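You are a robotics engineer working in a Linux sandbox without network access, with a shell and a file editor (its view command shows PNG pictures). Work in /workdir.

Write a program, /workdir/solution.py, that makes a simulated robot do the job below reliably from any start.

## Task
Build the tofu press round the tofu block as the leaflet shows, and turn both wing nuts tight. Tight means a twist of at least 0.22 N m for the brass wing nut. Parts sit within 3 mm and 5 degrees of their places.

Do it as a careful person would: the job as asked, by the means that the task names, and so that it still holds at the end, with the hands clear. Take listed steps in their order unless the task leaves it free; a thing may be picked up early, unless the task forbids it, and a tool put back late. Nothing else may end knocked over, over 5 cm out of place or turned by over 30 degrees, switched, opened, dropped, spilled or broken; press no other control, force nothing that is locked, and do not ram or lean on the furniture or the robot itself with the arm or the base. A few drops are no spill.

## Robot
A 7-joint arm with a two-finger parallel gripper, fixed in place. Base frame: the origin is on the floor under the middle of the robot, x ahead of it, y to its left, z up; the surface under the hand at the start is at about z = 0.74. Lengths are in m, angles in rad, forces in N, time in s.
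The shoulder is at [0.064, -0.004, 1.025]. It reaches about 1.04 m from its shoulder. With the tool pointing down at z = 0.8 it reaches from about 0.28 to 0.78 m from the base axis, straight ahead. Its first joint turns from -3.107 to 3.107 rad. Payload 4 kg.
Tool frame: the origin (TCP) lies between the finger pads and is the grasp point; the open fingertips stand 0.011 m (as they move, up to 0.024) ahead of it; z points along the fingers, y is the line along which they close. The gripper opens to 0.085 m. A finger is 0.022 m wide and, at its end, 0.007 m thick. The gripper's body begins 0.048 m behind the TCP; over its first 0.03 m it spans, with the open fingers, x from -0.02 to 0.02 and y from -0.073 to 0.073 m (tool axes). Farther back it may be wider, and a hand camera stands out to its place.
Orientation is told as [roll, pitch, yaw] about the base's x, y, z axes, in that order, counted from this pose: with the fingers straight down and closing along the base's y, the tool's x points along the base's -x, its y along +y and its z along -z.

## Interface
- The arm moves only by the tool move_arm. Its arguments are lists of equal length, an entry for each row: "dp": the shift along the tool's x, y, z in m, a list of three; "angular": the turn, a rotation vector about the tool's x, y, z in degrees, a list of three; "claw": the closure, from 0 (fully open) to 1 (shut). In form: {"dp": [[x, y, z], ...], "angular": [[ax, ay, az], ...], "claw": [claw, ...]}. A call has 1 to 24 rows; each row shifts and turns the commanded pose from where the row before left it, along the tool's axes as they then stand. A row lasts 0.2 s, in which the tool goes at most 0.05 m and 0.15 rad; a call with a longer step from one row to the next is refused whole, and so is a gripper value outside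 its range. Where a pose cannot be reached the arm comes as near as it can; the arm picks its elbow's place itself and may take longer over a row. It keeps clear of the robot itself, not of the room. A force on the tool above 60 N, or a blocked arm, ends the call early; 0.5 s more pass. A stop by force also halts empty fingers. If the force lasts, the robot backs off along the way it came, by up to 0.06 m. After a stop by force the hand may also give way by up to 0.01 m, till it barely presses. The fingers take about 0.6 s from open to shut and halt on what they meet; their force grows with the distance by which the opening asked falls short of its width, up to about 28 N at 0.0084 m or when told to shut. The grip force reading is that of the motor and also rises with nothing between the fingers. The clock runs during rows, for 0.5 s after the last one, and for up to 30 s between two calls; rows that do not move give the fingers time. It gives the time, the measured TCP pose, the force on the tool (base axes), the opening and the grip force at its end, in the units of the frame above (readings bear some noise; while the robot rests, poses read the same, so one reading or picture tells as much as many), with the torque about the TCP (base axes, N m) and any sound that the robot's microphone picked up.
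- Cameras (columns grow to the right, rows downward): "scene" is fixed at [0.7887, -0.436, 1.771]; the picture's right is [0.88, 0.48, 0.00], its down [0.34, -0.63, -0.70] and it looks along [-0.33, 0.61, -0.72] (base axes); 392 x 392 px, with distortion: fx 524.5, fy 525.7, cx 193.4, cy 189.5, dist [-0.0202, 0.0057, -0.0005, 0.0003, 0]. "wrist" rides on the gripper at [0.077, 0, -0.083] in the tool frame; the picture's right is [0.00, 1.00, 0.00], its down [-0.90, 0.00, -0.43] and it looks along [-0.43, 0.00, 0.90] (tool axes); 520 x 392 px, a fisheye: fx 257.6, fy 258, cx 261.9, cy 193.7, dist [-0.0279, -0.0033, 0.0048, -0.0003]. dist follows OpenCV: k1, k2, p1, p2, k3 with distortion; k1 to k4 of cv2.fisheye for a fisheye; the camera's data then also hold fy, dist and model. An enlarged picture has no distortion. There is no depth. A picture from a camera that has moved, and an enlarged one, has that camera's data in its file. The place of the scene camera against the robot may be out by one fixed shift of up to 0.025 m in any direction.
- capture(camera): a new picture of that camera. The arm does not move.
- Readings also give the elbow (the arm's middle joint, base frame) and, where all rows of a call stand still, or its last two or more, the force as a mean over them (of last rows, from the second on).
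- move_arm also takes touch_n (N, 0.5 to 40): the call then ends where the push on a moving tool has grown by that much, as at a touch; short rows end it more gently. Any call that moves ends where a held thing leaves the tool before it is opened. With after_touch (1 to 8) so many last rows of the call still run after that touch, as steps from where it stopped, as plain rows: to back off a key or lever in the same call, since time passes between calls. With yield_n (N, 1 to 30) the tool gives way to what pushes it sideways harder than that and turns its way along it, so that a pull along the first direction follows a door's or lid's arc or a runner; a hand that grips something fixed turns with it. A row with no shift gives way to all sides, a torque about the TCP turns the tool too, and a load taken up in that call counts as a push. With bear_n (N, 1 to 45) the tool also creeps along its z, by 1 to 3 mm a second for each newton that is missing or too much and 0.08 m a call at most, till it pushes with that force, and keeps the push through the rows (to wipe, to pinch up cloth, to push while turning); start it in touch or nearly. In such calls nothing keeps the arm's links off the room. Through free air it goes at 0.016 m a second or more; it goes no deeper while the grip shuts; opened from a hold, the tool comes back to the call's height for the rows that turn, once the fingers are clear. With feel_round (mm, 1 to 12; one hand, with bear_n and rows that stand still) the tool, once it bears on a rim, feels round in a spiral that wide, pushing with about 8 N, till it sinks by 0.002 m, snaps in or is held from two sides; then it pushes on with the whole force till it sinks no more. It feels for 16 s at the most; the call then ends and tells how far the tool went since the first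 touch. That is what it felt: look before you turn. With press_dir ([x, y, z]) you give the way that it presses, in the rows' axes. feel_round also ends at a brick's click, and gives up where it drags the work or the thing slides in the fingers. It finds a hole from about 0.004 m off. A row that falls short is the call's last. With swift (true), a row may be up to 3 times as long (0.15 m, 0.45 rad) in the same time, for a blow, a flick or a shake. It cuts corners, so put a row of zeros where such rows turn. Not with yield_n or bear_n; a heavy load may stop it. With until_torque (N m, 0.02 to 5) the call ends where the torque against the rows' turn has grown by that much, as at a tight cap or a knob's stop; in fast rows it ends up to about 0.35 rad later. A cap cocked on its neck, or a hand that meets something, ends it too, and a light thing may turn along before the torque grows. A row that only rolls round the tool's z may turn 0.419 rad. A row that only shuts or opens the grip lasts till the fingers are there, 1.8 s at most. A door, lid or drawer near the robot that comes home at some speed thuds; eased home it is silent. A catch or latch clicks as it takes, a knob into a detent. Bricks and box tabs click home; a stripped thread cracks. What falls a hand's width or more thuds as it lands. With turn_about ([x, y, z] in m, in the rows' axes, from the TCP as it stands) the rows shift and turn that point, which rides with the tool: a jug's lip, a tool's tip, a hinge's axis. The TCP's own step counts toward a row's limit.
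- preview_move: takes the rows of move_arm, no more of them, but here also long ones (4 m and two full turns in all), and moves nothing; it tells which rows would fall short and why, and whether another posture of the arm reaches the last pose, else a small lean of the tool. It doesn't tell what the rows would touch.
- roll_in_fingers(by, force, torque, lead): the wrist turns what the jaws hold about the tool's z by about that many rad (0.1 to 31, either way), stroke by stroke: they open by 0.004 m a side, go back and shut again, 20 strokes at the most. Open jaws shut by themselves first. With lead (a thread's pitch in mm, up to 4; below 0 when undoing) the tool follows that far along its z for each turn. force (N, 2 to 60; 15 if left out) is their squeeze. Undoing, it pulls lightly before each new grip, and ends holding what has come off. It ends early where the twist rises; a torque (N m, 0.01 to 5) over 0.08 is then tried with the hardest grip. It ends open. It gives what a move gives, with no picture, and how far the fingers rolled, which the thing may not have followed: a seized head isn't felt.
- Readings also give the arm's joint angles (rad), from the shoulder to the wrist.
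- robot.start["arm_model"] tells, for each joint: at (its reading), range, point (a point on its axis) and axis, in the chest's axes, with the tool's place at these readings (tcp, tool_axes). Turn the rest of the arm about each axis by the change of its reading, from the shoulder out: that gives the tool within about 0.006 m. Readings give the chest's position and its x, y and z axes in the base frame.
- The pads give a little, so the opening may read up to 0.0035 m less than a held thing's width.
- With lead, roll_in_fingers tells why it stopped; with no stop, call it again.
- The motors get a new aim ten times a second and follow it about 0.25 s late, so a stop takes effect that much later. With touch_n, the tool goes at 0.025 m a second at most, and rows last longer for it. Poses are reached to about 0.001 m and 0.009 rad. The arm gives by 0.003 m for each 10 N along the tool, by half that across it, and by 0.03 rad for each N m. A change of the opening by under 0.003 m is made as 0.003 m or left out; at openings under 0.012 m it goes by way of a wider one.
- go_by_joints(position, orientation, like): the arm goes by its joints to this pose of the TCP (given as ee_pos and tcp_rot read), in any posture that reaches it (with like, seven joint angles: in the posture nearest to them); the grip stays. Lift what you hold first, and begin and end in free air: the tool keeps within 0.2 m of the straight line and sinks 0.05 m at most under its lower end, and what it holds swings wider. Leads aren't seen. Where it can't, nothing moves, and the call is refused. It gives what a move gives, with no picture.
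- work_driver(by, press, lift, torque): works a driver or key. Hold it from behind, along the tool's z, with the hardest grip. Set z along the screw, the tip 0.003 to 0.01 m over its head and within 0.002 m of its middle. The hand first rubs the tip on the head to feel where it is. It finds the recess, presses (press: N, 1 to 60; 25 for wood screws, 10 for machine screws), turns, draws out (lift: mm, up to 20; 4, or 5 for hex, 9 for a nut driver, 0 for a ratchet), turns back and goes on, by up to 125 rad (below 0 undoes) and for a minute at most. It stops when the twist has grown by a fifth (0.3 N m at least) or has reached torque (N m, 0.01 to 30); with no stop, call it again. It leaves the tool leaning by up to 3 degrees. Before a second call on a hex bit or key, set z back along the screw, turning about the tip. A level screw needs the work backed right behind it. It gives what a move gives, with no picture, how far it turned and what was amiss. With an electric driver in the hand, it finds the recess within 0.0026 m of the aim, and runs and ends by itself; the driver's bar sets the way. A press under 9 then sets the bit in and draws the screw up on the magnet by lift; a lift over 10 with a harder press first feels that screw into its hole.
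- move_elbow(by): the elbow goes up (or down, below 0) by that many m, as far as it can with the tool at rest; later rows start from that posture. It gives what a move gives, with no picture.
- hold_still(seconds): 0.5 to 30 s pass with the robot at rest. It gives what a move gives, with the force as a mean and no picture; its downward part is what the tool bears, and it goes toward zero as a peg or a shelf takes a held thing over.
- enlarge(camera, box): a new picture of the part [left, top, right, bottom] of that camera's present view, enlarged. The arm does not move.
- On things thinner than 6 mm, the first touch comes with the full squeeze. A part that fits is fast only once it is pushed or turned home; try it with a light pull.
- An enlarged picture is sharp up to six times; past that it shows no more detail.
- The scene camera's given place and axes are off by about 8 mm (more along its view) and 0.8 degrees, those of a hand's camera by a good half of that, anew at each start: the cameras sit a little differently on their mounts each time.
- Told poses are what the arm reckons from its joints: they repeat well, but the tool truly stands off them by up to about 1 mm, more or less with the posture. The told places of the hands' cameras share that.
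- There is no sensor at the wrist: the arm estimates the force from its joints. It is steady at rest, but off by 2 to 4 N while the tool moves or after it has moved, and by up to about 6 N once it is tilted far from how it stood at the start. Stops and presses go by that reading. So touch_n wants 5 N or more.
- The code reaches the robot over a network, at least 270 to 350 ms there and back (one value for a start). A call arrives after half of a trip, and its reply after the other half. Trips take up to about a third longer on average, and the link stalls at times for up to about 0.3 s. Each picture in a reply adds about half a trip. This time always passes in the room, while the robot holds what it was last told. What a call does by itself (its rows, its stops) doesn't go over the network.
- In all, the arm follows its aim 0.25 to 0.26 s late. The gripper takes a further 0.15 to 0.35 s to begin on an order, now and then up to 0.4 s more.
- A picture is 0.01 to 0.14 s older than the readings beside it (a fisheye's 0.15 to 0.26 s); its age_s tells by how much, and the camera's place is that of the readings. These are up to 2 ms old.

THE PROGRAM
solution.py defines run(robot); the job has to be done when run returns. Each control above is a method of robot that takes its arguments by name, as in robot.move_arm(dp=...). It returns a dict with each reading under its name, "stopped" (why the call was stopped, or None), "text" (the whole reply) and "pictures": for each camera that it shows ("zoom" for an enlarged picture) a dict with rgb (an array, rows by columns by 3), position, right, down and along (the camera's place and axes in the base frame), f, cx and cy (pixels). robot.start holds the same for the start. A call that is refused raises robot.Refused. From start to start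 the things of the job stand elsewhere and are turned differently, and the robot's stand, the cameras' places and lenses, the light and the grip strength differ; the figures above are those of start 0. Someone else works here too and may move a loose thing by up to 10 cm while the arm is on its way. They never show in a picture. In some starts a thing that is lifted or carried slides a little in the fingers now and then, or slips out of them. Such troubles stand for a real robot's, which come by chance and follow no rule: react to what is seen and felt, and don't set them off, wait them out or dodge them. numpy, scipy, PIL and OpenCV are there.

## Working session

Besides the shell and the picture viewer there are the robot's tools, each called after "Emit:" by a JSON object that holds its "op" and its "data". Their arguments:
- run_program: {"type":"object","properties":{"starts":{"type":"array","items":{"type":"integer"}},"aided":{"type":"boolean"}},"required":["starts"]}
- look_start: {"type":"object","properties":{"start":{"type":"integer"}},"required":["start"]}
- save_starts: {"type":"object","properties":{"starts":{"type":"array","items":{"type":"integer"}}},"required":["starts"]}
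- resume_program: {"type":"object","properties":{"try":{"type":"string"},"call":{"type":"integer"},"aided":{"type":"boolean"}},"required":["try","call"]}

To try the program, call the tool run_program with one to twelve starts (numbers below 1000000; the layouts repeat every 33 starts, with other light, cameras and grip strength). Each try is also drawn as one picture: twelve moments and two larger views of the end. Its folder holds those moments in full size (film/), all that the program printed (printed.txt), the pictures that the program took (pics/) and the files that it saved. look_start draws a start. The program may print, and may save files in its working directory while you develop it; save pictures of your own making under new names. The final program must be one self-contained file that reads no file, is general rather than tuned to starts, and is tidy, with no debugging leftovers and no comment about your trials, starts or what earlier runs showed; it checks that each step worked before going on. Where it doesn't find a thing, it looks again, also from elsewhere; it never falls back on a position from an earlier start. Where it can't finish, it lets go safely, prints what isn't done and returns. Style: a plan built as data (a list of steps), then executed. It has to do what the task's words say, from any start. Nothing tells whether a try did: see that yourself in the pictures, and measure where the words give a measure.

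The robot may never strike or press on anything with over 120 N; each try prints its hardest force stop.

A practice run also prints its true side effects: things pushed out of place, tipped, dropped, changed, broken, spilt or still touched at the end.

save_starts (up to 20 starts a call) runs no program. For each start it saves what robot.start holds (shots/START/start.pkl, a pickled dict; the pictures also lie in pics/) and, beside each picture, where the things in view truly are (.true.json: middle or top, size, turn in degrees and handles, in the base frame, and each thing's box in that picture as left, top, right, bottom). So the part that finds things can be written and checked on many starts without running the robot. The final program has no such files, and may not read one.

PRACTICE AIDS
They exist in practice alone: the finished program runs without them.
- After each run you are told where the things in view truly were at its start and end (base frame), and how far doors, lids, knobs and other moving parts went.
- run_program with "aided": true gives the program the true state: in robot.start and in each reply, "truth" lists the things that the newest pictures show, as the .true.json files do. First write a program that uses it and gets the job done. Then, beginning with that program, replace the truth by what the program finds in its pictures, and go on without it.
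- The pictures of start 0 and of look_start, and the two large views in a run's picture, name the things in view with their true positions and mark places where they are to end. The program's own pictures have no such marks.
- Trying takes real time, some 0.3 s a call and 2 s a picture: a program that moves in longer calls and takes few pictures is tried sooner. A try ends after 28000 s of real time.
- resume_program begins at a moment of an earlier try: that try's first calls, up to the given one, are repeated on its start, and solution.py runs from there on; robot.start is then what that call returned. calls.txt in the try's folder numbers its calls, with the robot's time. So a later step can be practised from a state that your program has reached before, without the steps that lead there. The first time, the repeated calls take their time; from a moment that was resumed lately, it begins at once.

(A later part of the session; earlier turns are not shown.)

```bash
cd /workdir && wc -l src/*.py && cat src/d_arm.py src/e_bench.py
```

```text
   281 src/a_geom.py
   169 src/a_kinds.py
   268 src/b_vision.py
   302 src/c_find.py
   191 src/d_arm.py
   365 src/e_bench.py
   197 src/f_plan.py
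   281 src/g_hands.py
   131 src/h_nuts.py
   125 src/i_job.py
  2310 total


# ---------------------------------------------------------------- the arm

MOST_SWING = 1.5
NO_GRIP, SLACK_GRIP = 0.6, 1.8


class Kinematics:
    """The arm with its elbow up, as two links and a ball wrist. Past MOST_SWING it nears the robot's mast."""

    def __init__(self, start):
        model = start["arm_model"]
        points, axes = np.array(model["point"]), np.array(model["axis"])
        self.limits = np.array(model["range"])
        self.shoulder = np.array(start["chest position"]) + [*points[0, :2], points[1, 2]]
        self.upper = abs((points[3] - points[1]) @ axes[2])
        self.fore = abs((points[5] - points[3]) @ axes[4])
        self.hand = abs((np.array(model["tcp"]) - points[5]) @ axes[6])
        self.near, self.far = self.span(self.limits[3, 1] - 0.06), self.span(0.25)

    def span(self, elbow):
        return np.sqrt(self.upper ** 2 + self.fore ** 2 + 2 * self.upper * self.fore * np.cos(elbow))

    def wrist(self, tool):
        return tool[..., :3, 3] - self.hand * tool[..., :3, 2] - self.shoulder

    def bends(self, wrist):
        """The shoulder's swing and lean and the elbow's angle that bring the wrist nearest to a place."""
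        span = np.clip(norm(wrist), self.near, self.far)
        elbow = np.arccos((span ** 2 - self.upper ** 2 - self.fore ** 2) / (2 * self.upper * self.fore))
        lean = np.arctan2(norm(wrist[..., :2]), wrist[..., 2]) - np.arcsin(self.fore * np.sin(elbow) / span)
        return np.arctan2(wrist[..., 1], wrist[..., 0]), lean, elbow

    def joints(self, tool, like=(0, 0, 0, 0, 0, 0.15, 0)):
        """The joint angles for one tool pose or many, with the wrist bent as in `like`; NaN where out of reach."""
        wrist = self.wrist(tool)
        swing, lean, elbow = self.bends(wrist)
        side = np.stack([-np.sin(swing), np.cos(swing), 0 * swing], -1)
        along = np.stack([np.sin(lean + elbow) * np.cos(swing), np.sin(lean + elbow) * np.sin(swing),
                          np.cos(lean + elbow)], -1)
        R = np.stack([np.cross(side, along), side, along], -2) @ tool[..., :3, :3]
        likeness = R[..., :2, 2] @ [np.cos(like[4]), -np.sin(like[4])] + 2 * (1 - R[..., 2, 2] ** 2) * np.sin(like[5])
        way = np.where(likeness > 0, 1, -1)
        q = np.stack([swing, lean, 0 * swing, elbow, -np.arctan2(way * R[..., 1, 2], way * R[..., 0, 2]),
                      way * np.arccos(np.clip(R[..., 2, 2], -1, 1)),
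                      np.arctan2(way * R[..., 2, 1], way * R[..., 2, 0])], -1)
        free = ((q > self.limits[:, 0] + 0.05) & (q < self.limits[:, 1] - 0.05)).all(-1)
        free &= (abs(norm(wrist) - self.span(elbow)) < 1e-6) & (abs(q[..., 6]) < self.limits[6, 1] - 0.15)
        return np.where(free[..., None], q, np.nan)

    def overswing(self, tool):
        """How far past MOST_SWING the shoulder has to turn for a pose."""
        return np.maximum(self.bends(self.wrist(tool))[0] - MOST_SWING, 0)

    def reaches(self, tool):
        return np.isfinite(self.joints(tool)[..., 0])

    def tool(self, q):
        elbow = pose(self.shoulder) @ turn(z=q[0]) @ turn(y=q[1]) @ shift(z=self.upper) @ turn(y=q[3])
        return (elbow @ shift(z=self.fore) @ turn(z=-q[4]) @ turn(y=q[5]) @ turn(z=np.pi - q[6])
                @ shift(z=self.hand))

    def tool_at(self, q, place):
        """The tool's pose at a place, with the wrist's joints as they are in q."""
        q = q.copy()
        for _ in range(10):
            tool = self.tool(q)
            tool[:3, 3] = place
            q[[0, 1, 3]] = (q[[0, 1, 3]] + self.bends(self.wrist(tool))) / 2
        return tool

    def within_reach(self, tool, radius=np.inf):
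        """The pose, moved level towards or away from the shoulder as far as the arm needs."""
        wrist = self.wrist(tool)
        out = norm(wrist[..., :2])
        least, most = (np.sqrt(np.maximum(span ** 2 - wrist[..., 2] ** 2, 0.03)) for span in (self.near, self.far))
        moved = tool.copy()
        moved[..., :2, 3] += unit(wrist[..., :2]) * (np.clip(np.minimum(out, radius), least, most) - out)[..., None]
        return moved

    def tipped(self, tool, pivot, angle):
        """The pose, tipped about a point so that the wrist comes nearer to the shoulder."""
        axis = unit(np.cross(pivot - self.shoulder, UP))
        return shift(*pivot) @ turn(*axis * angle) @ shift(*-pivot) @ tool


def between(a, b, count):
    """Poses on the straight way from a to b, without a itself."""
    move = twist(inv(a) @ b)
    return [a @ pose(move[:3] * t, move[3:] * t) for t in np.arange(1, count + 1) / count]


def row_count(a, b, step, angle):
    move = twist(inv(a) @ b)
    return max(1, int(np.ceil(max(norm(move[:3]) / step, norm(move[3:]) / angle))))


class Arm:
    """Moves and readings. Rows count from the commanded pose, `aim`, which the tool keeps near.

    While the arm is `astray` its posture may be an awkward one, from which rows cannot be trusted to arrive.
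    """
    PLAY = np.r_[np.full(3, 0.5 * MM), np.full(3, 0.25 * DEG)]
    STILL = np.zeros(6)

    def __init__(self, robot):
        self.robot, self.kin, self.claw = robot, Kinematics(robot.start), 0.0
        self.dropped, self.astray = False, True
        self.read(robot.start)
        self.aim, self.way = self.tool, [self.tool]

    def read(self, reply):
        self.tool = pose(reply["ee_pos"], Rotation.from_euler("xyz", reply["tcp_rot"]).as_rotvec()) @ DOWN
        self.opening, self.squeeze = reply["opening"], reply["gripper_force"]
        self.angles = np.array(reply["joint angles"])
        self.force = np.array(reply.get("mean force", reply["wrist_force"]))
        self.torque = np.array(reply["wrist_torque"])
        self.stopped = reply["stopped"]
        self.dropped |= "left the tool" in (self.stopped or "")

    def send(self, rows, **options):
        """Runs rows given as twists; False if they were stopped early."""
        for part in np.array_split(np.array(rows), -(-len(rows) // 24)):
            self.read(self.robot.move_arm(dp=part[:, :3].tolist(), angular=(part[:, 3:] / DEG).tolist(),
                                          claw=[self.claw] * len(part), **options))
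            if self.stopped:
                self.aim = self.tool
                self.astray |= "robot's body" in self.stopped
                return False
            for row in part:
                self.aim = self.aim @ pose(row[:3], row[3:])
            if not options and (abs(twist(inv(self.tool) @ self.aim)) > 20 * self.PLAY).any():
                self.aim, self.stopped, self.astray = self.tool, "it fell short of its aim", True
                return False
        if not options:
            ahead = np.clip(twist(inv(self.tool) @ self.aim), -self.PLAY, self.PLAY)
            self.aim = self.tool @ pose(ahead[:3], ahead[3:])
        return True

    def follow(self, poses, step=0.03, angle=7 * DEG, **options):
        self.way = way = [self.aim]
        for goal in poses:
            way += between(way[-1], goal, row_count(way[-1], goal, step, angle))
        return self.send([twist(inv(a) @ b) for a, b in zip(way, way[1:])] + [self.STILL] * 2, **options)

    def rest_of_way(self):
        """The poses of the last way followed that still lie ahead of the tool."""
        gaps = [norm(twist(inv(self.tool) @ T) / self.PLAY) for T in self.way[:-1]]
        return self.way[np.argmin(gaps) + 1:]

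    def rest(self, seconds=0.5):
        self.read(self.robot.hold_still(seconds=seconds))

    def grip(self, opening):
        self.claw = float(np.clip(1 - opening / WIDEST, 0, 1))
        self.send([self.STILL])
        self.dropped = False

    def steady_squeeze(self):
        """The grip force as a mean of several readings, once the fingers have come to rest."""
        openings, squeezes = [], []
        for _ in range(12):
            self.rest()
            openings, squeezes = openings[-3:] + [self.opening], squeezes[-3:] + [self.squeeze]
            if len(openings) == 4 and np.ptp(openings) < 0.8 * MM:
                break
        note("  squeeze", np.array(openings) * 1000, np.array(squeezes))
        return np.mean(squeezes)

    def grip_softly(self, width):
        """Shuts on a soft thing just far enough to bear it, farther only if the grip is slack; False if it missed."""
        self.grip(width + 2 * MM)
        for give in (7 * MM, 10.2 * MM):
            self.grip(width - give)
            squeeze = self.steady_squeeze()
            if squeeze > SLACK_GRIP:
                break
        return squeeze > NO_GRIP

    def take_posture(self, goal, joints):
        """Goes to a pose in free air by the joints, ending near the given ones."""
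        self.astray = False
        try:
            self.read(self.robot.go_by_joints(
                position=goal[:3, 3].tolist(), like=joints.tolist(),
                orientation=Rotation.from_matrix((goal @ DOWN)[:3, :3]).as_euler("xyz").tolist()))
        except self.robot.Refused:
            return False
        self.aim = self.tool if self.stopped else goal
        return True


# ---------------------------------------------------------------- looking and moving among the things

CLEAR_Z = TABLE_Z + 0.155
JOINT_SAG = 0.05


class Lost(Trouble):
    """A thing is not where it was thought to be."""

    def __init__(self, thing, how="is not where it was"):
        super().__init__(f"the {thing.name} {how}")
        self.thing = thing


class Bench:
    """The robot at its table, and what it knows of the things there."""

    def __init__(self, robot):
        self.robot, self.arm = robot, Arm(robot)
        self.kin = self.arm.kin
        self.camera = Camera(robot.start["pictures"]["wrist"], self.arm.tool)
        self.things = [Thing(kind) for kind in SCENE for _ in range(kind.count)]
        self.bed, self.load, self.width = self.things[0], None, 0.0

    def where(self, thing):
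        return self.arm.tool @ thing.pose if thing.held else thing.pose

    def outline(self, thing):
        return apply(self.where(thing), thing.shape.points)

    def wide_view(self):
        return View(self.robot.capture(camera="wrist")["pictures"]["wrist"], self.camera, self.arm.opening)

    def close_views(self, points, margin=8, most=3):
        """Enlarged pictures that together hold these points."""
        lens = self.camera.lens
        size = np.array(lens["rgb"].shape[1::-1])
        pixels = np.clip(to_pixels(lens, apply(inv(self.camera.at(self.arm.tool)), points)), 0, size)
        low, high = pixels.min(0) - margin, pixels.max(0) + margin
        count = int(np.clip(np.ceil((high - low).max() / max((high - low).min(), 150) - 0.15), 1, most))
        half = np.clip(max((high - low).min(), (high - low).max() / count) / 2, 44, 130)
        slack = np.maximum((high - low) / 2 - half, 0) * (count > 1)
        views = []
        for t in np.linspace(-1, 1, count):
            middle = np.clip((low + high) / 2 + t * slack, half, size - half)
            reply = self.robot.enlarge(camera="wrist", box=[int(v) for v in np.r_[middle - half, middle + half]])
            views.append(View(reply["pictures"]["zoom"], self.camera, self.arm.opening))
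        return views

    def viewpoints(self, spot, distances):
        """Poses from which the camera sees a spot from sides that differ as much as can be."""
        tools = np.array([turn(z=yaw) @ turn(x=aside) @ turn(y=ahead) @ DOWN for yaw, aside, ahead in itertools.product(
            np.arange(12) * 30 * DEG, np.array([0, 18, -18]) * DEG, np.array([14, -4]) * DEG)])
        eyes = tools @ self.camera.mount
        sights = unit(eyes[:, :3, :3] @ [0, -0.1, 1])
        traits, relief, chosen = np.c_[sights, 0.3 * eyes[:, :3, 0]], Relief(self.things, 0.02), {}
        for distance in distances:
            tools[:, :3, 3] = spot - distance * sights - eyes[:, :3, 3]
            poses = np.array([self.aloft(tool, 0.66) for tool in tools])
            usable = (abs(self.kin.joints(poses)[:, 6]) < 2.7) & relief.clears(spread(poses, hand(WIDEST).corners))
            novelty = cdist(traits, traits[list(chosen)]).min(1) if chosen else -sights[:, 2]
            tolls = 10 * (norm((poses - tools)[:, :2, 3]) + self.kin.overswing(poses))
            best = np.argmax(np.where(usable, novelty - tolls, -np.inf))
            chosen[best] = poses[best]
        return sorted(chosen.values(), key=lambda tool: self.kin.joints(tool)[6])

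    def corners(self):
        """The corners of the hand and of its load, in the tool frame."""
        load = [apply(self.load.pose, self.load.shape.corners)] if self.load else []
        return np.vstack([hand(self.arm.opening).corners] + load)

    def lowest(self, tool):
        return apply(tool, self.corners())[:, 2].min()

    def ceiling(self):
        """A height at which the hand and its load pass over all parts."""
        tops = [apply(t.pose, t.shape.corners)[:, 2].max() for t in self.things
                if t.kind.grips and t.pose is not None and not t.held]
        return max(CLEAR_Z, max(tops, default=0) + 0.02)

    def aloft(self, tool, radius=np.inf, height=None):
        return self.kin.within_reach(lifted(tool, max(0, (height or self.ceiling()) - self.lowest(tool))), radius)

    def fingers_empty(self):
        if self.load.kind.soft:
            return self.arm.squeeze < NO_GRIP and self.arm.steady_squeeze() < NO_GRIP
        return self.arm.dropped or self.arm.opening < self.width - 8 * MM

    def check_load(self):
        if self.load and self.fingers_empty():
            raise Trouble(f"the {self.load.name} slipped out of the fingers")

    def check_move(self):
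        stopped = self.arm.stopped
        self.check_load()
        if stopped:
            raise Trouble("the arm was stopped: " + stopped)

    def follow(self, poses, **options):
        """Goes through the poses; False if stopped. A soft load that is still felt has only slid, and is carried on."""
        while not self.arm.follow(poses, **options):
            if not (self.arm.dropped and self.load and self.load.kind.soft) or self.arm.steady_squeeze() < NO_GRIP:
                return False
            note("  carry on", len(self.robot.log))
            self.arm.dropped, poses = False, self.arm.rest_of_way()
        return True

    def move(self, *poses, **options):
        self.follow(poses, **options)
        self.check_move()

    def lower(self, *poses, push=9):
        """Goes gently through the poses; tells how far above the last something stopped the hand."""
        finished = self.follow(poses, step=4 * MM, touch_n=push)
        self.check_load()
        if not finished: note("  lower stopped", self.arm.stopped, self.arm.force, tw(inv(poses[-1]) @ self.arm.tool))
        return 0.0 if finished else self.arm.tool[2, 3] - poses[-1][2, 3]

    def rise(self, height, way=UP):
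        first = shift(*way * min(height, 0.03)) @ self.arm.aim
        self.move(self.kin.within_reach(first), self.kin.within_reach(lifted(first, max(height - 0.03, 0))), step=0.012)

    def ready(self, opening):
        """Rises clear of all things, and only then sets the empty fingers."""
        if self.lowest(self.arm.tool) < self.ceiling() - 5 * MM:
            self.move(self.aloft(self.arm.aim))
        self.arm.grip(opening)

    def posture(self, goal, height):
        """The joint angles at a height over a goal, from which the arm can go straight down to it."""
        above, below = self.aloft(goal, height=height), self.kin.joints(self.kin.within_reach(goal))
        for joints in (self.kin.joints(above, np.nan_to_num(below)), self.kin.joints(above), below):
            if np.isfinite(joints[0]):
                return joints
        raise Trouble("a pose is out of reach")

    def route(self, goal, height):
        """Poses at a height that turn as the joints would, while the TCP goes on an arc round the shoulder."""
        start, end = (self.aloft(tool, height=height) for tool in (self.arm.tool, goal))
        first, last = self.kin.joints(start, self.arm.angles), self.posture(goal, height)
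        if np.isnan(first[0]):
            first = self.arm.angles * [1, 1, 0, 1, 1, 1, 1]
        (x, y, z), way = (np.array([start, end])[:, :3, 3] - self.kin.shoulder).T, []
        count = int(np.ceil(max(abs(last - first).max() / 0.12, norm(end[:3, 3] - start[:3, 3]) / 0.03)))
        for t in np.arange(1, count) / count:
            radius, swing, rise = np.array([np.hypot(x, y), np.unwrap(np.arctan2(y, x)), z]) @ [1 - t, t]
            limit = 0.58 + 0.2 * abs(2 * t - 1) ** 3
            place = self.kin.shoulder + apply(turn(z=swing), [min(radius, limit), 0, rise])
            way.append(self.aloft(self.kin.tool_at(first + (last - first) * t, place), limit, height))
        return [start] + way + [end]

    def carrying_height(self, goal):
        """The least height at which a load passes over all that stands, or may be put, near its way."""
        load = apply(self.load.pose, self.load.shape.points[::4])
        solid = np.vstack([self.corners(), hand(self.width).points[::12], load])
        points = spread(np.array(self.route(goal, TABLE_Z + 0.03)), solid)
        rise, height = (points[..., 2] - points[..., 2].min(1, keepdims=True)).ravel(), TABLE_Z
        for thing in self.things:
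            if thing.pose is None:
                return self.ceiling()
            if thing is not self.load:
                outline = self.outline(thing)[::4]
                berth = 0.11 if thing.kind.grips and not thing.seat else 0.04
                near = cdist(points[..., :2].reshape(-1, 2), outline[:, :2]).min(1) < berth
                height = max(height, outline[:, 2].max() - rise[near].min(initial=np.inf))
        return min(height + 0.03, self.ceiling())

    def swing(self, goal, height):
        """Goes by the joints to a height over a goal, and ends with the elbow up."""
        note("  posture", self.arm.angles, self.posture(goal, height))
        self.move(self.aloft(self.arm.aim, height=height))
        if not self.arm.take_posture(self.aloft(goal, height=height), self.posture(goal, height)):
            self.move(self.aloft(goal, height=height))
        self.check_move()

    def travel(self, goal):
        """Rises above the things, swings round and comes down to the goal."""
        if self.arm.astray:
            self.swing(goal, self.ceiling() + JOINT_SAG)
        else:
            height = self.carrying_height(goal) if self.load else self.ceiling()
            self.move(*self.route(goal, height), step=0.04)
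            if abs(self.arm.angles - self.posture(goal, height)).max() > 0.3:
                self.swing(goal, self.ceiling())
        self.move(self.kin.within_reach(goal))


CLEAR, SURE, ABSENT = 1.45, 1.2, 0.45


class Lookout(Bench):
    """Finds the things, and finds them again when they have moved."""

    def __init__(self, robot):
        super().__init__(robot)
        scene = robot.start["pictures"]["scene"]
        eye, along = np.array(scene["position"]), np.array(scene["along"])
        x, y = (eye + along * (TABLE_Z - eye[2]) / along[2] - self.kin.shoulder)[:2]
        self.ahead = shift(*self.kin.shoulder[:2]) @ turn(z=np.arctan2(y, x))
        self.random, self.surveys = np.random.default_rng(0), 0
        self.tint = self.spots = self.rim = None

    def missing(self):
        return [t for t in self.things if t.pose is None]

    def views_round(self, spot, distances, radius):
        """Wide views and close views of a spot, from several sides."""
        wide, close = [], []
        self.ready(WIDEST)
        for tool in self.viewpoints(spot, distances):
            self.travel(tool)
            wide.append(self.wide_view())
            close += self.close_views(spot + np.c_[circle(0, 0, radius, 8), np.zeros(8)], 0, 1)
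        return wide, close

    def views_of_table(self):
        """Wide views from an arc over the table; every other time the camera faces the other way."""
        side, views = (-1) ** self.surveys, []
        self.surveys += 1
        self.ready(WIDEST)
        middle = shift(0.47, 0, TABLE_Z + 0.42) @ turn(z=side * np.pi / 2) @ turn(y=20 * DEG) @ DOWN
        leftmost = 60 * DEG - self.kin.overswing(self.ahead @ turn(z=60 * DEG) @ middle)
        tools = [self.ahead @ turn(z=swing) @ middle for swing in np.linspace(-60 * DEG, leftmost, 6)]
        for tool in min(tools, tools[::-1], key=lambda way: norm((way[0] - self.arm.tool)[:3, 3])):
            self.travel(tool)
            views.append(self.wide_view())
        return views

    def find(self, things, views, spots, tumbled=False, hints=()):
        """Finds things in views, the clear ones first, so that a doubtful one does not take another's place."""
        overheads = [Overhead(view, self.tint) for view in views if things]
        for least in (CLEAR, CLEAR, SURE) if len(things) > 1 else (SURE,):
            for thing in things:
                near = spots[norm(spots[:, :2]) < (1.1 if thing.kind is LEAFLET_STAND else 0.9)]
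                merit = locate(thing, overheads, self.things, near, self.random, tumbled,
                               [hints[thing]] if thing in hints else [])
                note("  found", thing.name, merit, least, tw(thing.pose))
                if merit < least:
                    thing.pose = None
            things = [t for t in things if t.pose is None]

    def survey(self):
        """Makes out the table, measures the camera's error on the bed, and finds all things."""
        views = self.views_of_table()
        view, middle = views[len(views) // 2], square(apply(self.ahead, [0.48, 0, 0]), 0.2, 40).reshape(-1, 3)
        samples = tints(view.sample(view.rgb, view.pixels(middle[view.sees(middle)])))
        self.tint = table_tint(samples, np.median(samples, axis=0))
        spots = square((0, 0), 1.1, 551).reshape(-1, 3)
        self.spots = spots[inside(table_rim([Overhead(view, self.tint) for view in views]), spots) > 0]
        for thing in self.things:
            thing.pose = None
        locate(self.bed, [Overhead(view, self.tint) for view in views], self.things, self.spots, self.random)
        self.find([t for t in self.things if t.kind is LEAFLET_STAND], views, self.spots)
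        wide, close = self.views_round(self.bed.pose[:3, 3] + 0.03 * UP, (0.27, 0.42, 0.3, 0.34, 0.3), 0.125)
        calibrate(close + views, self.bed, [self.bed])
        self.find(self.missing(), views + wide, self.spots)
        parts = [t for t in self.things if t.pose is not None and (t.kind.grips or t is self.bed)]
        fit(close + views + wide, {t: in_plane(t.pose[2, :3], 3, 0.2, 3, 0.1) for t in parts}, self.things, CAMERA_PLAY)
        self.rim = ConvexHull(np.vstack([apply(t.pose, t.shape.corners)[:, :2] for t in parts])).equations
        note("  survey", snap(views, self.things, self.things), tw(self.camera.error))

    def carry_along(self, before):
        """Moves what is built on the bed by as much as the bed's pose has changed."""
        if abs(wrap(heading(self.bed.pose) - heading(before))) > np.pi / 2:
            self.bed.pose = self.bed.pose @ HALF_TURN
        for thing in self.things:
            if thing.seat:
                thing.pose = self.bed.pose @ inv(before) @ thing.pose

    def sits_in(self, part, seat):
        """Whether a part is in a seat, as nearly as the job needs."""
        return any((abs(misfit(part.shape, self.where(part), self.bed.pose @ place)) < seat.slack).all()
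                   for place in seat.places)

    def exposure(self, thing, views):
        """How much of a thing's outline the views show."""
        shown, whole = (sum(e.lengths[e.outline].sum() for e in visible_edges(views, thing, things, MM))
                        for things in (self.things, [thing]))
        return shown / max(whole, len(views) * norm(thing.shape.size))

    def confirm(self, thing, views):
        """Whether a loose thing still is about where it was."""
        before = thing.pose
        share = fit(views, {thing: in_plane(before[2, :3], 2, 0.3, 2, 0.1)}, self.things, reaches=WIDE_REACH)[thing][0]
        note("  confirm", thing.name, share, tw(inv(before) @ thing.pose))
        if thing is self.bed:
            self.carry_along(before)
        return share > (FOUND if thing.kind.grips else 0.4)

    def locked(self, part):
        """Whether a fitted part is held in its seat by another one that lies over it."""
        raised = self.outline(part) + 6 * MM * UP
        return any(other.shape.distance(apply(inv(other.pose), raised)).min() < -1.5 * MM
                   for other in self.things if other.seat and other is not part)

    def check_seat(self, part, views, spots):
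        """Takes a fitted part for loose again if it is missing from its seat, or clearly better seen out of it."""
        x, y, z, roll, pitch, yaw = np.diag(sigmas(6, 6, 7, 8, 5, 20 if part.kind is WING_NUT else 6))
        before, margin, results = part.pose, 0.06 / self.exposure(part, views), []

        def weigh(play):
            share = fit(views, {part: play}, self.things)[part][0]
            results.append((share - margin * (not self.sits_in(part, part.seat)), part.pose))

        if part.squeezed:
            gauge(views, part, self.things)
        weigh(sigmas(0.5, 0.5, 0.2, 0.15, 0.15, 0.3))
        for directions in ([z, pitch], [z, roll, y], [x, y, yaw]):
            part.pose = before
            sweep(views, part, self.things, directions)
            weigh(sigmas(1.5, 1.5, 1.5, 2, 2, 2))
        if max(share for share, _ in results) < FOUND:
            self.find([part], views, spots, True)
            if part.pose is not None:
                weigh(sigmas(1.5, 1.5, 1.5, 2, 2, 2))
        share, part.pose = max(results, key=lambda result: result[0])
        note("  seated", part.name, margin, np.array([r[0] for r in results]), tw(inv(self.bed.pose) @ part.pose))
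        if share < ABSENT:
            part.pose = part.seat = None
        elif not self.sits_in(part, part.seat):
            part.seat = None
        elif part.kind is not WING_NUT:
            part.pose, part.squeezed = before, False

    def review(self, spot, distances=(0.33, 0.3, 0.33, 0.3), suspect=None):
        """Looks at a place from several sides and brings the poses of the things there up to date."""
        wide, close = self.views_round(np.r_[spot[:2], TABLE_Z + 0.04], distances, 0.1)
        views, near = wide + close, self.spots[norm(self.spots[:, :2] - spot[:2]) < 0.26]
        self.find(self.missing(), views, near, True)
        doubted = {}
        for thing in self.things:
            if thing.pose is None or norm(thing.middle[:2] - spot[:2]) > 0.22 or self.exposure(thing, views) < 0.3:
                continue
            before = thing.pose
            if thing.seat:
                if not self.locked(thing):
                    self.check_seat(thing, views, near)
            elif thing is self.bed and not self.confirm(thing, views):
                self.find([thing], views, near, hints={thing: before})
                thing.pose = before if thing.pose is None else thing.pose
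                self.carry_along(before)
            elif thing is not self.bed and (suspect and thing.resembles(suspect) or not self.confirm(thing, views)):
                doubted[thing] = before
        for thing in doubted:
            thing.pose = None
        if doubted:
            self.find(self.missing(), views, near, True, doubted)
        for thing, before in doubted.items():
            if thing.pose is None and not thing.kind.grips:
                thing.pose = before
        note("  review", snap(wide[:1] + close, self.things, self.things))

    def find_missing(self):
        """Looks over the whole table for what is missing, and then closely at whatever seems to be it."""
        missing = self.missing()
        if missing:
            views = self.views_of_table()
            overheads = [Overhead(view, self.tint) for view in views]
            for thing in missing:
                if thing.pose is None:
                    locate(thing, overheads, self.things, self.spots[norm(self.spots[:, :2]) < 0.9], self.random, True)
                    spot, thing.pose = thing.middle, None
                    self.review(spot)
```

Emit:
{"op": "run_program", "data": {"starts": [2647,2981,3313,3646,3980,4313]}}

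```text
start 2647: the program ran to its end; ended at 2763 s after 1346 calls; force stops 0; side effects: none; picture: runs/064_start2647/film.png
truly, at the start (base frame, m): steel press bed middle [0.556, 0.208, 0.805], turned 140.0 degrees; slatted drain board middle [0.75, -0.112, 0.747], turned -73.0 degrees; firm tofu block middle [0.462, -0.091, 0.765], turned -108.0 degrees; long side board middle [0.654, 0.456, 0.78], turned -79.0 degrees; long side board middle [0.703, 0.465, 0.78], turned -79.0 degrees; short end board middle [0.555, 0.437, 0.776], turned -79.0 degrees; short end board middle [0.604, 0.446, 0.776], turned -79.0 degrees; press lid middle [0.661, -0.234, 0.755], turned 90.0 degrees; dark cross bar middle [0.732, 0.216, 0.747], turned 90.0 degrees; brass wing nut middle [0.583, 0.045, 0.749], turned 35.0 degrees; brass wing nut middle [0.452, 0.556, 0.749], turned 165.0 degrees
truly, at the end (base frame, m): steel press bed middle [0.556, 0.208, 0.805], turned 140.0 degrees; long side board middle [0.533, 0.18, 0.788], turned 140.0 degrees; long side board middle [0.579, 0.236, 0.788], turned 140.0 degrees; short end board middle [0.514, 0.243, 0.792], turned 50.0 degrees; short end board middle [0.598, 0.173, 0.792], turned -130.0 degrees; press lid middle [0.557, 0.208, 0.828], turned 140.0 degrees; dark cross bar middle [0.557, 0.208, 0.851], turned -40.0 degrees; brass wing nut middle [0.489, 0.265, 0.87], turned 30.0 degrees; brass wing nut middle [0.623, 0.152, 0.87], turned 32.0 degrees; board rack middle [0.633, 0.452, 0.749], turned -79.0 degrees; leaflet middle [0.889, 0.225, 0.873], turned -87.0 degrees
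While fitting the first long board: the long board slipped out of the fingers.
The long board does not sit right yet.
While fitting the second long board: the long board slipped out of the fingers.
While fitting the cross bar: the cross bar slipped out of the fingers.
A wing nut is down on the bar with a twist of 0.82 N m.
A wing nut is down on the bar with a twist of 0.73 N m.
The press is built and both wing nuts are tight.

start 2981: the program ran to its end; ended at 2771 s after 1264 calls; force stops 0; side effects: none; picture: runs/064_start2981/film.png
truly, at the start (base frame, m): steel press bed middle [0.328, 0.453, 0.805], turned -135.0 degrees; slatted drain board middle [0.613, 0.094, 0.747], turned 56.0 degrees; firm tofu block middle [0.475, 0.286, 0.765], turned -56.0 degrees; long side board middle [0.252, 0.607, 0.78], turned -43.0 degrees; long side board middle [0.286, 0.643, 0.78], turned -43.0 degrees; short end board middle [0.184, 0.533, 0.776], turned -43.0 degrees; short end board middle [0.218, 0.57, 0.776], turned -43.0 degrees; press lid middle [0.795, 0.385, 0.755], turned -142.0 degrees; dark cross bar middle [0.58, 0.371, 0.747], turned 117.0 degrees; brass wing nut middle [0.101, 0.496, 0.749], turned 48.0 degrees; brass wing nut middle [0.055, 0.562, 0.749], turned 94.0 degrees; blue tofu dish middle [0.475, 0.286, 0.745], turned -53.0 degrees
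truly, at the end (base frame, m): steel press bed middle [0.329, 0.453, 0.805], turned -136.0 degrees; long side board middle [0.354, 0.427, 0.788], turned -136.0 degrees; long side board middle [0.304, 0.479, 0.788], turned -136.0 degrees; short end board middle [0.29, 0.416, 0.792], turned -46.0 degrees; short end board middle [0.367, 0.491, 0.792], turned -46.0 degrees; press lid middle [0.329, 0.453, 0.828], turned -136.0 degrees; dark cross bar middle [0.329, 0.453, 0.851], turned 44.0 degrees; brass wing nut middle [0.392, 0.514, 0.87], turned -126.0 degrees; brass wing nut middle [0.266, 0.391, 0.87], turned 84.0 degrees; board rack middle [0.235, 0.588, 0.749], turned -43.0 degrees; blue tofu dish middle [0.475, 0.286, 0.745], turned -53.0 degrees; leaflet middle [0.598, 0.672, 0.873], turned -47.0 degrees
While fitting the drain board: the drain board cannot be reached that way.
A wing nut is down on the bar with a twist of 0.80 N m.
A wing nut is down on the bar with a twist of 0.76 N m.
The press is built and both wing nuts are tight.

start 3313: the program ran to its end; ended at 2589 s after 1184 calls; force stops 0; side effects: none; picture: runs/064_start3313/film.png
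truly, at the start (base frame, m): steel press bed middle [0.597, 0.102, 0.805], turned -51.0 degrees; slatted drain board middle [0.342, 0.079, 0.747], turned -131.0 degrees; firm tofu block middle [0.409, -0.127, 0.765], turned -82.0 degrees; long side board middle [0.627, 0.396, 0.78], turned -76.0 degrees; long side board middle [0.676, 0.408, 0.78], turned -76.0 degrees; short end board middle [0.53, 0.372, 0.776], turned -76.0 degrees; short end board middle [0.579, 0.384, 0.776], turned -76.0 degrees; press lid middle [0.669, -0.232, 0.755], turned 106.0 degrees; dark cross bar middle [0.548, -0.203, 0.747], turned -71.0 degrees; brass wing nut middle [0.378, 0.237, 0.749], turned -53.0 degrees; brass wing nut middle [0.407, 0.523, 0.749], turned -103.0 degrees; blue tofu dish middle [0.409, -0.127, 0.745], turned -79.0 degrees
truly, at the end (base frame, m): steel press bed middle [0.597, 0.102, 0.805], turned -51.0 degrees; firm tofu block middle [0.598, 0.102, 0.792], turned -52.0 degrees; long side board middle [0.569, 0.079, 0.788], turned 129.0 degrees; long side board middle [0.625, 0.124, 0.788], turned -51.0 degrees; short end board middle [0.563, 0.144, 0.792], turned -141.0 degrees; short end board middle [0.631, 0.06, 0.792], turned -141.0 degrees; press lid middle [0.598, 0.103, 0.828], turned 128.0 degrees; dark cross bar middle [0.597, 0.102, 0.851], turned -52.0 degrees; brass wing nut middle [0.652, 0.033, 0.87], turned -168.0 degrees; brass wing nut middle [0.543, 0.171, 0.87], turned 23.0 degrees; leaflet middle [0.856, 0.128, 0.873], turned -91.0 degrees; board rack middle [0.609, 0.392, 0.749], turned -76.0 degrees; blue tofu dish middle [0.409, -0.127, 0.745], turned -79.0 degrees
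While fitting the drain board: the drain board is not where it was.
While fitting the second long board: the long board slipped out of the fingers.
While fitting the lid: the lid slipped out of the fingers.
A wing nut is down on the bar with a twist of 0.73 N m.
A wing nut is down on the bar with a twist of 0.77 N m.
The press is built and both wing nuts are tight.

start 3646: the program ran to its end; ended at 2780 s after 1270 calls; force stops 0; side effects: none; picture: runs/064_start3646/film.png
truly, at the start (base frame, m): steel press bed middle [0.528, 0.128, 0.805], turned -23.0 degrees; slatted drain board middle [0.492, -0.118, 0.747], turned 75.0 degrees; firm tofu block middle [0.349, -0.181, 0.765], turned -109.0 degrees; long side board middle [0.638, 0.341, 0.78], turned -82.0 degrees; long side board middle [0.688, 0.348, 0.78], turned -82.0 degrees; short end board middle [0.539, 0.328, 0.776], turned -82.0 degrees; short end board middle [0.589, 0.335, 0.776], turned -82.0 degrees; press lid middle [0.607, -0.255, 0.755], turned -45.0 degrees; dark cross bar middle [0.734, -0.283, 0.747], turned -82.0 degrees; brass wing nut middle [0.338, 0.052, 0.749], turned 132.0 degrees; brass wing nut middle [0.533, 0.459, 0.749], turned 95.0 degrees; blue tofu dish middle [0.349, -0.181, 0.745], turned -106.0 degrees
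truly, at the end (base frame, m): steel press bed middle [0.528, 0.128, 0.805], turned -23.0 degrees; long side board middle [0.543, 0.162, 0.788], turned 156.0 degrees; long side board middle [0.514, 0.096, 0.788], turned -24.0 degrees; short end board middle [0.578, 0.107, 0.792], turned -113.0 degrees; short end board middle [0.479, 0.15, 0.792], turned -114.0 degrees; press lid middle [0.527, 0.128, 0.828], turned -23.0 degrees; dark cross bar middle [0.529, 0.129, 0.851], turned -24.0 degrees; brass wing nut middle [0.609, 0.093, 0.87], turned 30.0 degrees; brass wing nut middle [0.448, 0.163, 0.87], turned 54.0 degrees; board rack middle [0.614, 0.338, 0.749], turned -82.0 degrees; leaflet middle [0.845, 0.106, 0.873], turned -93.0 degrees
While fitting the tofu: the tofu slipped out of the fingers.
While fitting the second long board: the long board slipped out of the fingers.
While fitting the lid: the lid is not where it was.
While fitting the cross bar: the cross bar slipped out of the fingers.
A wing nut is down on the bar with a twist of 0.68 N m.
While fitting the second wing nut: the wing nut slipped out of the fingers.
A wing nut is down on the bar with a twist of 0.69 N m.
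The press is built and both wing nuts are tight.

start 3980: the program ran to its end; ended at 2554 s after 1201 calls; force stops 0; side effects: none; picture: runs/064_start3980/film.png
truly, at the start (base frame, m): steel press bed middle [0.419, 0.296, 0.805], turned -5.0 degrees; slatted drain board middle [0.732, 0.163, 0.747], turned 116.0 degrees; firm tofu block middle [0.412, 0.057, 0.765], turned -78.0 degrees; long side board middle [0.497, 0.485, 0.78], turned -111.0 degrees; long side board middle [0.543, 0.467, 0.78], turned -111.0 degrees; short end board middle [0.403, 0.521, 0.776], turned -111.0 degrees; short end board middle [0.45, 0.503, 0.776], turned -111.0 degrees; press lid middle [0.686, -0.221, 0.755], turned -4.0 degrees; dark cross bar middle [0.582, -0.013, 0.747], turned -75.0 degrees; brass wing nut middle [0.537, 0.171, 0.749], turned 121.0 degrees; brass wing nut middle [0.637, 0.255, 0.749], turned 55.0 degrees; blue tofu dish middle [0.412, 0.057, 0.745], turned -75.0 degrees
truly, at the end (base frame, m): steel press bed middle [0.419, 0.296, 0.805], turned -6.0 degrees; long side board middle [0.416, 0.26, 0.788], turned 174.0 degrees; long side board middle [0.423, 0.331, 0.788], turned 174.0 degrees; short end board middle [0.366, 0.301, 0.792], turned -96.0 degrees; short end board middle [0.473, 0.29, 0.792], turned 84.0 degrees; press lid middle [0.419, 0.296, 0.828], turned -6.0 degrees; dark cross bar middle [0.419, 0.295, 0.851], turned -6.0 degrees; brass wing nut middle [0.332, 0.305, 0.87], turned 64.0 degrees; brass wing nut middle [0.507, 0.287, 0.87], turned -23.0 degrees; board rack middle [0.473, 0.494, 0.749], turned -111.0 degrees; blue tofu dish middle [0.412, 0.057, 0.745], turned -75.0 degrees
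While fitting the drain board: the drain board slipped out of the fingers.
While fitting the second short board: the short board slipped out of the fingers.
While fitting the lid: the lid slipped out of the fingers.
A wing nut is down on the bar with a twist of 0.77 N m.
While fitting the second wing nut: the wing nut slipped out of the fingers.
A wing nut is down on the bar with a twist of 0.70 N m.
The press is built and both wing nuts are tight.

start 4313: the program ran to its end; ended at 2632 s after 1218 calls; force stops 0; side effects: none; picture: runs/064_start4313/film.png
truly, at the start (base frame, m): steel press bed middle [0.477, 0.129, 0.805], turned -88.0 degrees; slatted drain board middle [0.493, -0.073, 0.747], turned -104.0 degrees; firm tofu block middle [0.369, -0.1, 0.765], turned -93.0 degrees; long side board middle [0.547, 0.423, 0.78], turned -100.0 degrees; long side board middle [0.596, 0.414, 0.78], turned -100.0 degrees; short end board middle [0.449, 0.44, 0.776], turned -100.0 degrees; short end board middle [0.498, 0.431, 0.776], turned -100.0 degrees; press lid middle [0.672, -0.185, 0.755], turned -79.0 degrees; dark cross bar middle [0.605, 0.093, 0.747], turned 98.0 degrees; brass wing nut middle [0.358, 0.272, 0.749], turned 165.0 degrees; brass wing nut middle [0.363, 0.178, 0.749], turned -138.0 degrees; blue tofu dish middle [0.369, -0.1, 0.745], turned -90.0 degrees
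truly, at the end (base frame, m): steel press bed middle [0.477, 0.129, 0.805], turned -89.0 degrees; firm tofu block middle [0.478, 0.13, 0.792], turned 91.0 degrees; long side board middle [0.513, 0.13, 0.788], turned -89.0 degrees; long side board middle [0.441, 0.128, 0.788], turned -89.0 degrees; short end board middle [0.478, 0.075, 0.792], turned -179.0 degrees; short end board middle [0.475, 0.182, 0.792], turned -179.0 degrees; press lid middle [0.478, 0.129, 0.828], turned 91.0 degrees; dark cross bar middle [0.478, 0.129, 0.851], turned 91.0 degrees; brass wing nut middle [0.475, 0.217, 0.87], turned 46.0 degrees; brass wing nut middle [0.479, 0.041, 0.87], turned 13.0 degrees; leaflet middle [0.783, 0.14, 0.873], turned -93.0 degrees; blue tofu dish middle [0.369, -0.1, 0.745], turned -90.0 degrees; board rack middle [0.522, 0.427, 0.749], turned -100.0 degrees
While fitting the first wing nut: the wing nut is not where it was.
A wing nut is down on the bar with a twist of 0.69 N m.
While fitting the second wing nut: the wing nut slipped out of the fingers.
A wing nut is down on the bar with a twist of 0.88 N m.
The press is built and both wing nuts are tight.
```

```bash
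cd /workdir && ls runs | tail -8 && ls runs/064_start2647 && ls runs/064_start2647/film && md5sum solution.py && cp solution.py dev/solution_v2.py
```

```text
062_start7
063_start7
064_start2647
064_start2981
064_start3313
064_start3646
064_start3980
064_start4313
calls.txt
film
film.png
pics
printed.txt
solution.py
00_0s.png
01_63s.png
02_149s.png
03_262s.png
04_420s.png
05_662s.png
06_956s.png
07_1180s.png
08_1455s.png
09_1888s.png
10_2324s.png
11_2763s.png
fdd4ad8ecddf0977bda26830ac050fdf  solution.py
```

View /workdir/runs/064_start2647/film.png

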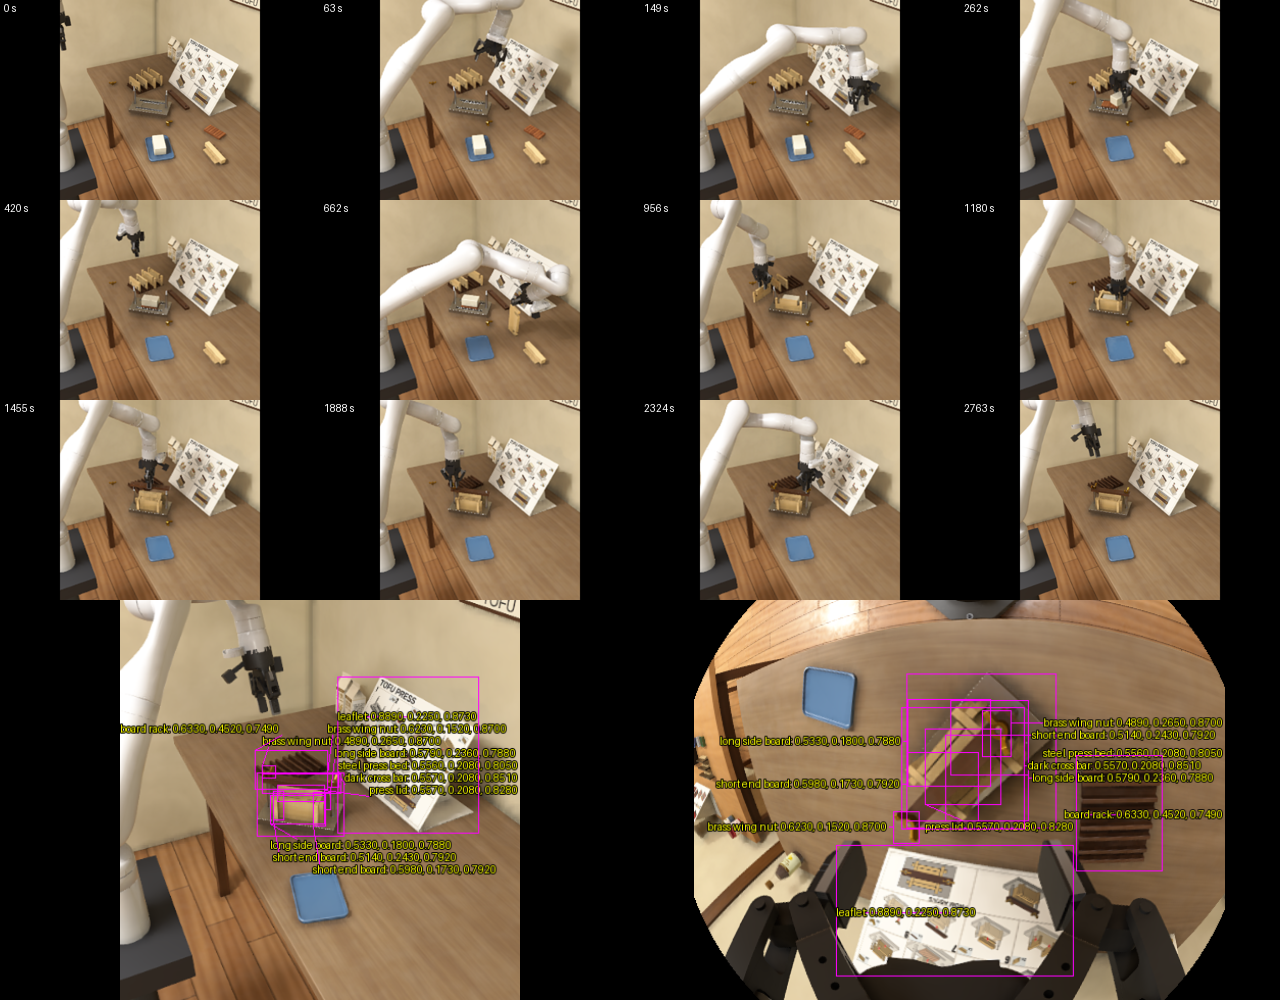

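Emit:
{"op": "run_program", "data": {"starts": [4649,4979,5310,5640]}}

```text
start 4649: the program ran to its end; ended at 2147 s after 1018 calls; force stops 0; side effects: none; picture: runs/065_start4649/film.png
truly, at the start (base frame, m): steel press bed middle [0.578, 0.087, 0.805], turned -36.0 degrees; slatted drain board middle [0.385, 0.017, 0.747], turned 170.0 degrees; firm tofu block middle [0.465, -0.124, 0.765], turned -100.0 degrees; long side board middle [0.49, 0.307, 0.78], turned -81.0 degrees; long side board middle [0.54, 0.315, 0.78], turned -81.0 degrees; short end board middle [0.392, 0.291, 0.776], turned -81.0 degrees; short end board middle [0.441, 0.299, 0.776], turned -81.0 degrees; press lid middle [0.366, -0.371, 0.755], turned 125.0 degrees; dark cross bar middle [0.606, -0.276, 0.747], turned -177.0 degrees; brass wing nut middle [0.323, 0.261, 0.749], turned 178.0 degrees; brass wing nut middle [0.617, 0.41, 0.749], turned -2.0 degrees; blue tofu dish middle [0.465, -0.124, 0.745], turned -97.0 degrees
truly, at the end (base frame, m): steel press bed middle [0.578, 0.087, 0.805], turned -37.0 degrees; long side board middle [0.556, 0.058, 0.788], turned 143.0 degrees; long side board middle [0.6, 0.116, 0.788], turned 143.0 degrees; short end board middle [0.534, 0.119, 0.792], turned -127.0 degrees; short end board middle [0.621, 0.055, 0.792], turned -127.0 degrees; press lid middle [0.577, 0.087, 0.828], turned 143.0 degrees; dark cross bar middle [0.578, 0.087, 0.851], turned 143.0 degrees; brass wing nut middle [0.508, 0.14, 0.87], turned 39.0 degrees; brass wing nut middle [0.649, 0.034, 0.87], turned 9.0 degrees; board rack middle [0.466, 0.303, 0.749], turned -81.0 degrees; leaflet middle [0.849, 0.017, 0.873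], turned -87.0 degrees; blue tofu dish middle [0.465, -0.124, 0.745], turned -97.0 degrees
A wing nut is down on the bar with a twist of 0.67 N m.
A wing nut is down on the bar with a twist of 0.66 N m.
The press is built and both wing nuts are tight.

start 4979: the program ran to its end; ended at 2461 s after 1135 calls; force stops 0; side effects: none; picture: runs/065_start4979/film.png
truly, at the start (base frame, m): steel press bed middle [0.578, 0.087, 0.805], turned -36.0 degrees; slatted drain board middle [0.385, 0.017, 0.747], turned 170.0 degrees; firm tofu block middle [0.465, -0.124, 0.765], turned -100.0 degrees; long side board middle [0.49, 0.307, 0.78], turned -81.0 degrees; long side board middle [0.54, 0.315, 0.78], turned -81.0 degrees; short end board middle [0.392, 0.291, 0.776], turned -81.0 degrees; short end board middle [0.441, 0.299, 0.776], turned -81.0 degrees; press lid middle [0.366, -0.371, 0.755], turned 125.0 degrees; dark cross bar middle [0.606, -0.276, 0.747], turned -177.0 degrees; brass wing nut middle [0.323, 0.261, 0.749], turned 178.0 degrees; brass wing nut middle [0.617, 0.41, 0.749], turned -2.0 degrees; board rack middle [0.466, 0.303, 0.749], turned -81.0 degrees; blue tofu dish middle [0.465, -0.124, 0.745], turned -97.0 degrees; leaflet middle [0.849, 0.017, 0.873], turned -87.0 degrees
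truly, at the end (base frame, m): steel press bed middle [0.578, 0.087, 0.805], turned -37.0 degrees; long side board middle [0.557, 0.058, 0.788], turned 143.0 degrees; long side board middle [0.6, 0.116, 0.788], turned 143.0 degrees; short end board middle [0.535, 0.119, 0.792], turned -127.0 degrees; short end board middle [0.622, 0.054, 0.792], turned -127.0 degrees; press lid middle [0.578, 0.087, 0.828], turned 143.0 degrees; dark cross bar middle [0.578, 0.087, 0.851], turned 143.0 degrees; brass wing nut middle [0.508, 0.14, 0.87], turned 38.0 degrees; brass wing nut middle [0.649, 0.034, 0.87], turned 11.0 degrees; board rack middle [0.466, 0.303, 0.749], turned -81.0 degrees; leaflet middle [0.849, 0.017, 0.873], turned -87.0 degrees; blue tofu dish middle [0.465, -0.124, 0.745], turned -97.0 degrees
While fitting the first short board: the short board slipped out of the fingers.
A wing nut is down on the bar with a twist of 0.62 N m.
A wing nut is down on the bar with a twist of 0.75 N m.
The press is built and both wing nuts are tight.

start 5310: the program ran to its end; ended at 2601 s after 1182 calls; force stops 0; side effects: none; picture: runs/065_start5310/film.png
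truly, at the start (base frame, m): steel press bed middle [0.597, -0.008, 0.805], turned 59.0 degrees; slatted drain board middle [0.419, -0.075, 0.747], turned -169.0 degrees; firm tofu block middle [0.399, -0.239, 0.765], turned -84.0 degrees; long side board middle [0.529, 0.232, 0.78], turned -104.0 degrees; long side board middle [0.577, 0.22, 0.78], turned -104.0 degrees; short end board middle [0.432, 0.256, 0.776], turned -104.0 degrees; short end board middle [0.48, 0.244, 0.776], turned -104.0 degrees; press lid middle [0.507, -0.415, 0.755], turned 7.0 degrees; dark cross bar middle [0.592, -0.185, 0.747], turned -175.0 degrees; brass wing nut middle [0.381, 0.092, 0.749], turned 149.0 degrees; brass wing nut middle [0.299, 0.218, 0.749], turned -110.0 degrees; board rack middle [0.505, 0.238, 0.749], turned -104.0 degrees
truly, at the end (base frame, m): steel press bed middle [0.597, -0.008, 0.805], turned 58.0 degrees; long side board middle [0.567, 0.012, 0.788], turned -122.0 degrees; long side board middle [0.628, -0.026, 0.788], turned -122.0 degrees; short end board middle [0.626, 0.038, 0.792], turned 148.0 degrees; short end board middle [0.568, -0.053, 0.792], turned 148.0 degrees; press lid middle [0.597, -0.007, 0.828], turned 58.0 degrees; dark cross bar middle [0.597, -0.007, 0.851], turned -122.0 degrees; brass wing nut middle [0.644, 0.067, 0.87], turned -162.0 degrees; brass wing nut middle [0.55, -0.082, 0.87], turned 15.0 degrees; board rack middle [0.505, 0.238, 0.749], turned -104.0 degrees; leaflet middle [0.842, -0.041, 0.873], turned -91.0 degrees; blue tofu dish middle [0.399, -0.239, 0.745], turned -81.0 degrees
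While fitting the lid: the lid slipped out of the fingers.
A wing nut is down on the bar with a twist of 0.79 N m.
While fitting the second wing nut: the wing nut slipped out of the fingers.
A wing nut is down on the bar with a twist of 0.69 N m.
The press is built and both wing nuts are tight.

start 5640: the program ran to its end; ended at 1953 s after 941 calls; force stops 0; side effects: none; picture: runs/065_start5640/film.png
truly, at the start (base frame, m): steel press bed middle [0.597, -0.007, 0.805], turned 59.0 degrees; slatted drain board middle [0.419, -0.075, 0.747], turned -169.0 degrees; firm tofu block middle [0.399, -0.239, 0.765], turned -84.0 degrees; long side board middle [0.529, 0.232, 0.78], turned -104.0 degrees; long side board middle [0.577, 0.22, 0.78], turned -104.0 degrees; short end board middle [0.432, 0.256, 0.776], turned -104.0 degrees; short end board middle [0.48, 0.244, 0.776], turned -104.0 degrees; press lid middle [0.507, -0.414, 0.755], turned 7.0 degrees; dark cross bar middle [0.593, -0.185, 0.747], turned -175.0 degrees; brass wing nut middle [0.381, 0.092, 0.749], turned 149.0 degrees; brass wing nut middle [0.299, 0.218, 0.749], turned -110.0 degrees
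truly, at the end (base frame, m): steel press bed middle [0.597, -0.007, 0.805], turned 58.0 degrees; long side board middle [0.566, 0.011, 0.788], turned -122.0 degrees; long side board middle [0.627, -0.027, 0.788], turned -122.0 degrees; short end board middle [0.625, 0.038, 0.792], turned 148.0 degrees; short end board middle [0.568, -0.054, 0.792], turned 148.0 degrees; press lid middle [0.598, -0.008, 0.828], turned 58.0 degrees; dark cross bar middle [0.598, -0.008, 0.851], turned -122.0 degrees; brass wing nut middle [0.644, 0.067, 0.87], turned -159.0 degrees; brass wing nut middle [0.551, -0.082, 0.87], turned -166.0 degrees; board rack middle [0.504, 0.238, 0.749], turned -104.0 degrees; leaflet middle [0.842, -0.041, 0.873], turned -91.0 degrees; blue tofu dish middle [0.399, -0.239, 0.745], turned -81.0 degrees
A wing nut is down on the bar with a twist of 0.71 N m.
A wing nut is down on the bar with a twist of 0.77 N m.
The press is built and both wing nuts are tight.
```

```bash
cd /workdir && ls -la --time-style=full-iso runs/064_*/printed.txt runs/065_*/printed.txt
```

```text
-rw-r--r-- 1 agent agent 430 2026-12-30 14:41:09.458512528 +0000 runs/064_start2647/printed.txt
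-rw-r--r-- 1 agent agent 236 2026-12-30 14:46:10.078771699 +0000 runs/064_start2981/printed.txt
-rw-r--r-- 1 agent agent 368 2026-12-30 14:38:31.636773796 +0000 runs/064_start3313/printed.txt
-rw-r--r-- 1 agent agent 501 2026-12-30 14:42:06.845998035 +0000 runs/064_start3646/printed.txt
-rw-r--r-- 1 agent agent 453 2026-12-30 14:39:36.955216715 +0000 runs/064_start3980/printed.txt
-rw-r--r-- 1 agent agent 305 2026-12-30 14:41:59.377602213 +0000 runs/064_start4313/printed.txt
-rw-r--r-- 1 agent agent 161 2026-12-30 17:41:10.200862395 +0000 runs/065_start4649/printed.txt
-rw-r--r-- 1 agent agent 242 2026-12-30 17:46:43.900876470 +0000 runs/065_start4979/printed.txt
-rw-r--r-- 1 agent agent 296 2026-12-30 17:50:19.364885558 +0000 runs/065_start5310/printed.txt
-rw-r--r-- 1 agent agent 161 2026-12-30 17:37:16.738096430 +0000 runs/065_start5640/printed.txt
```

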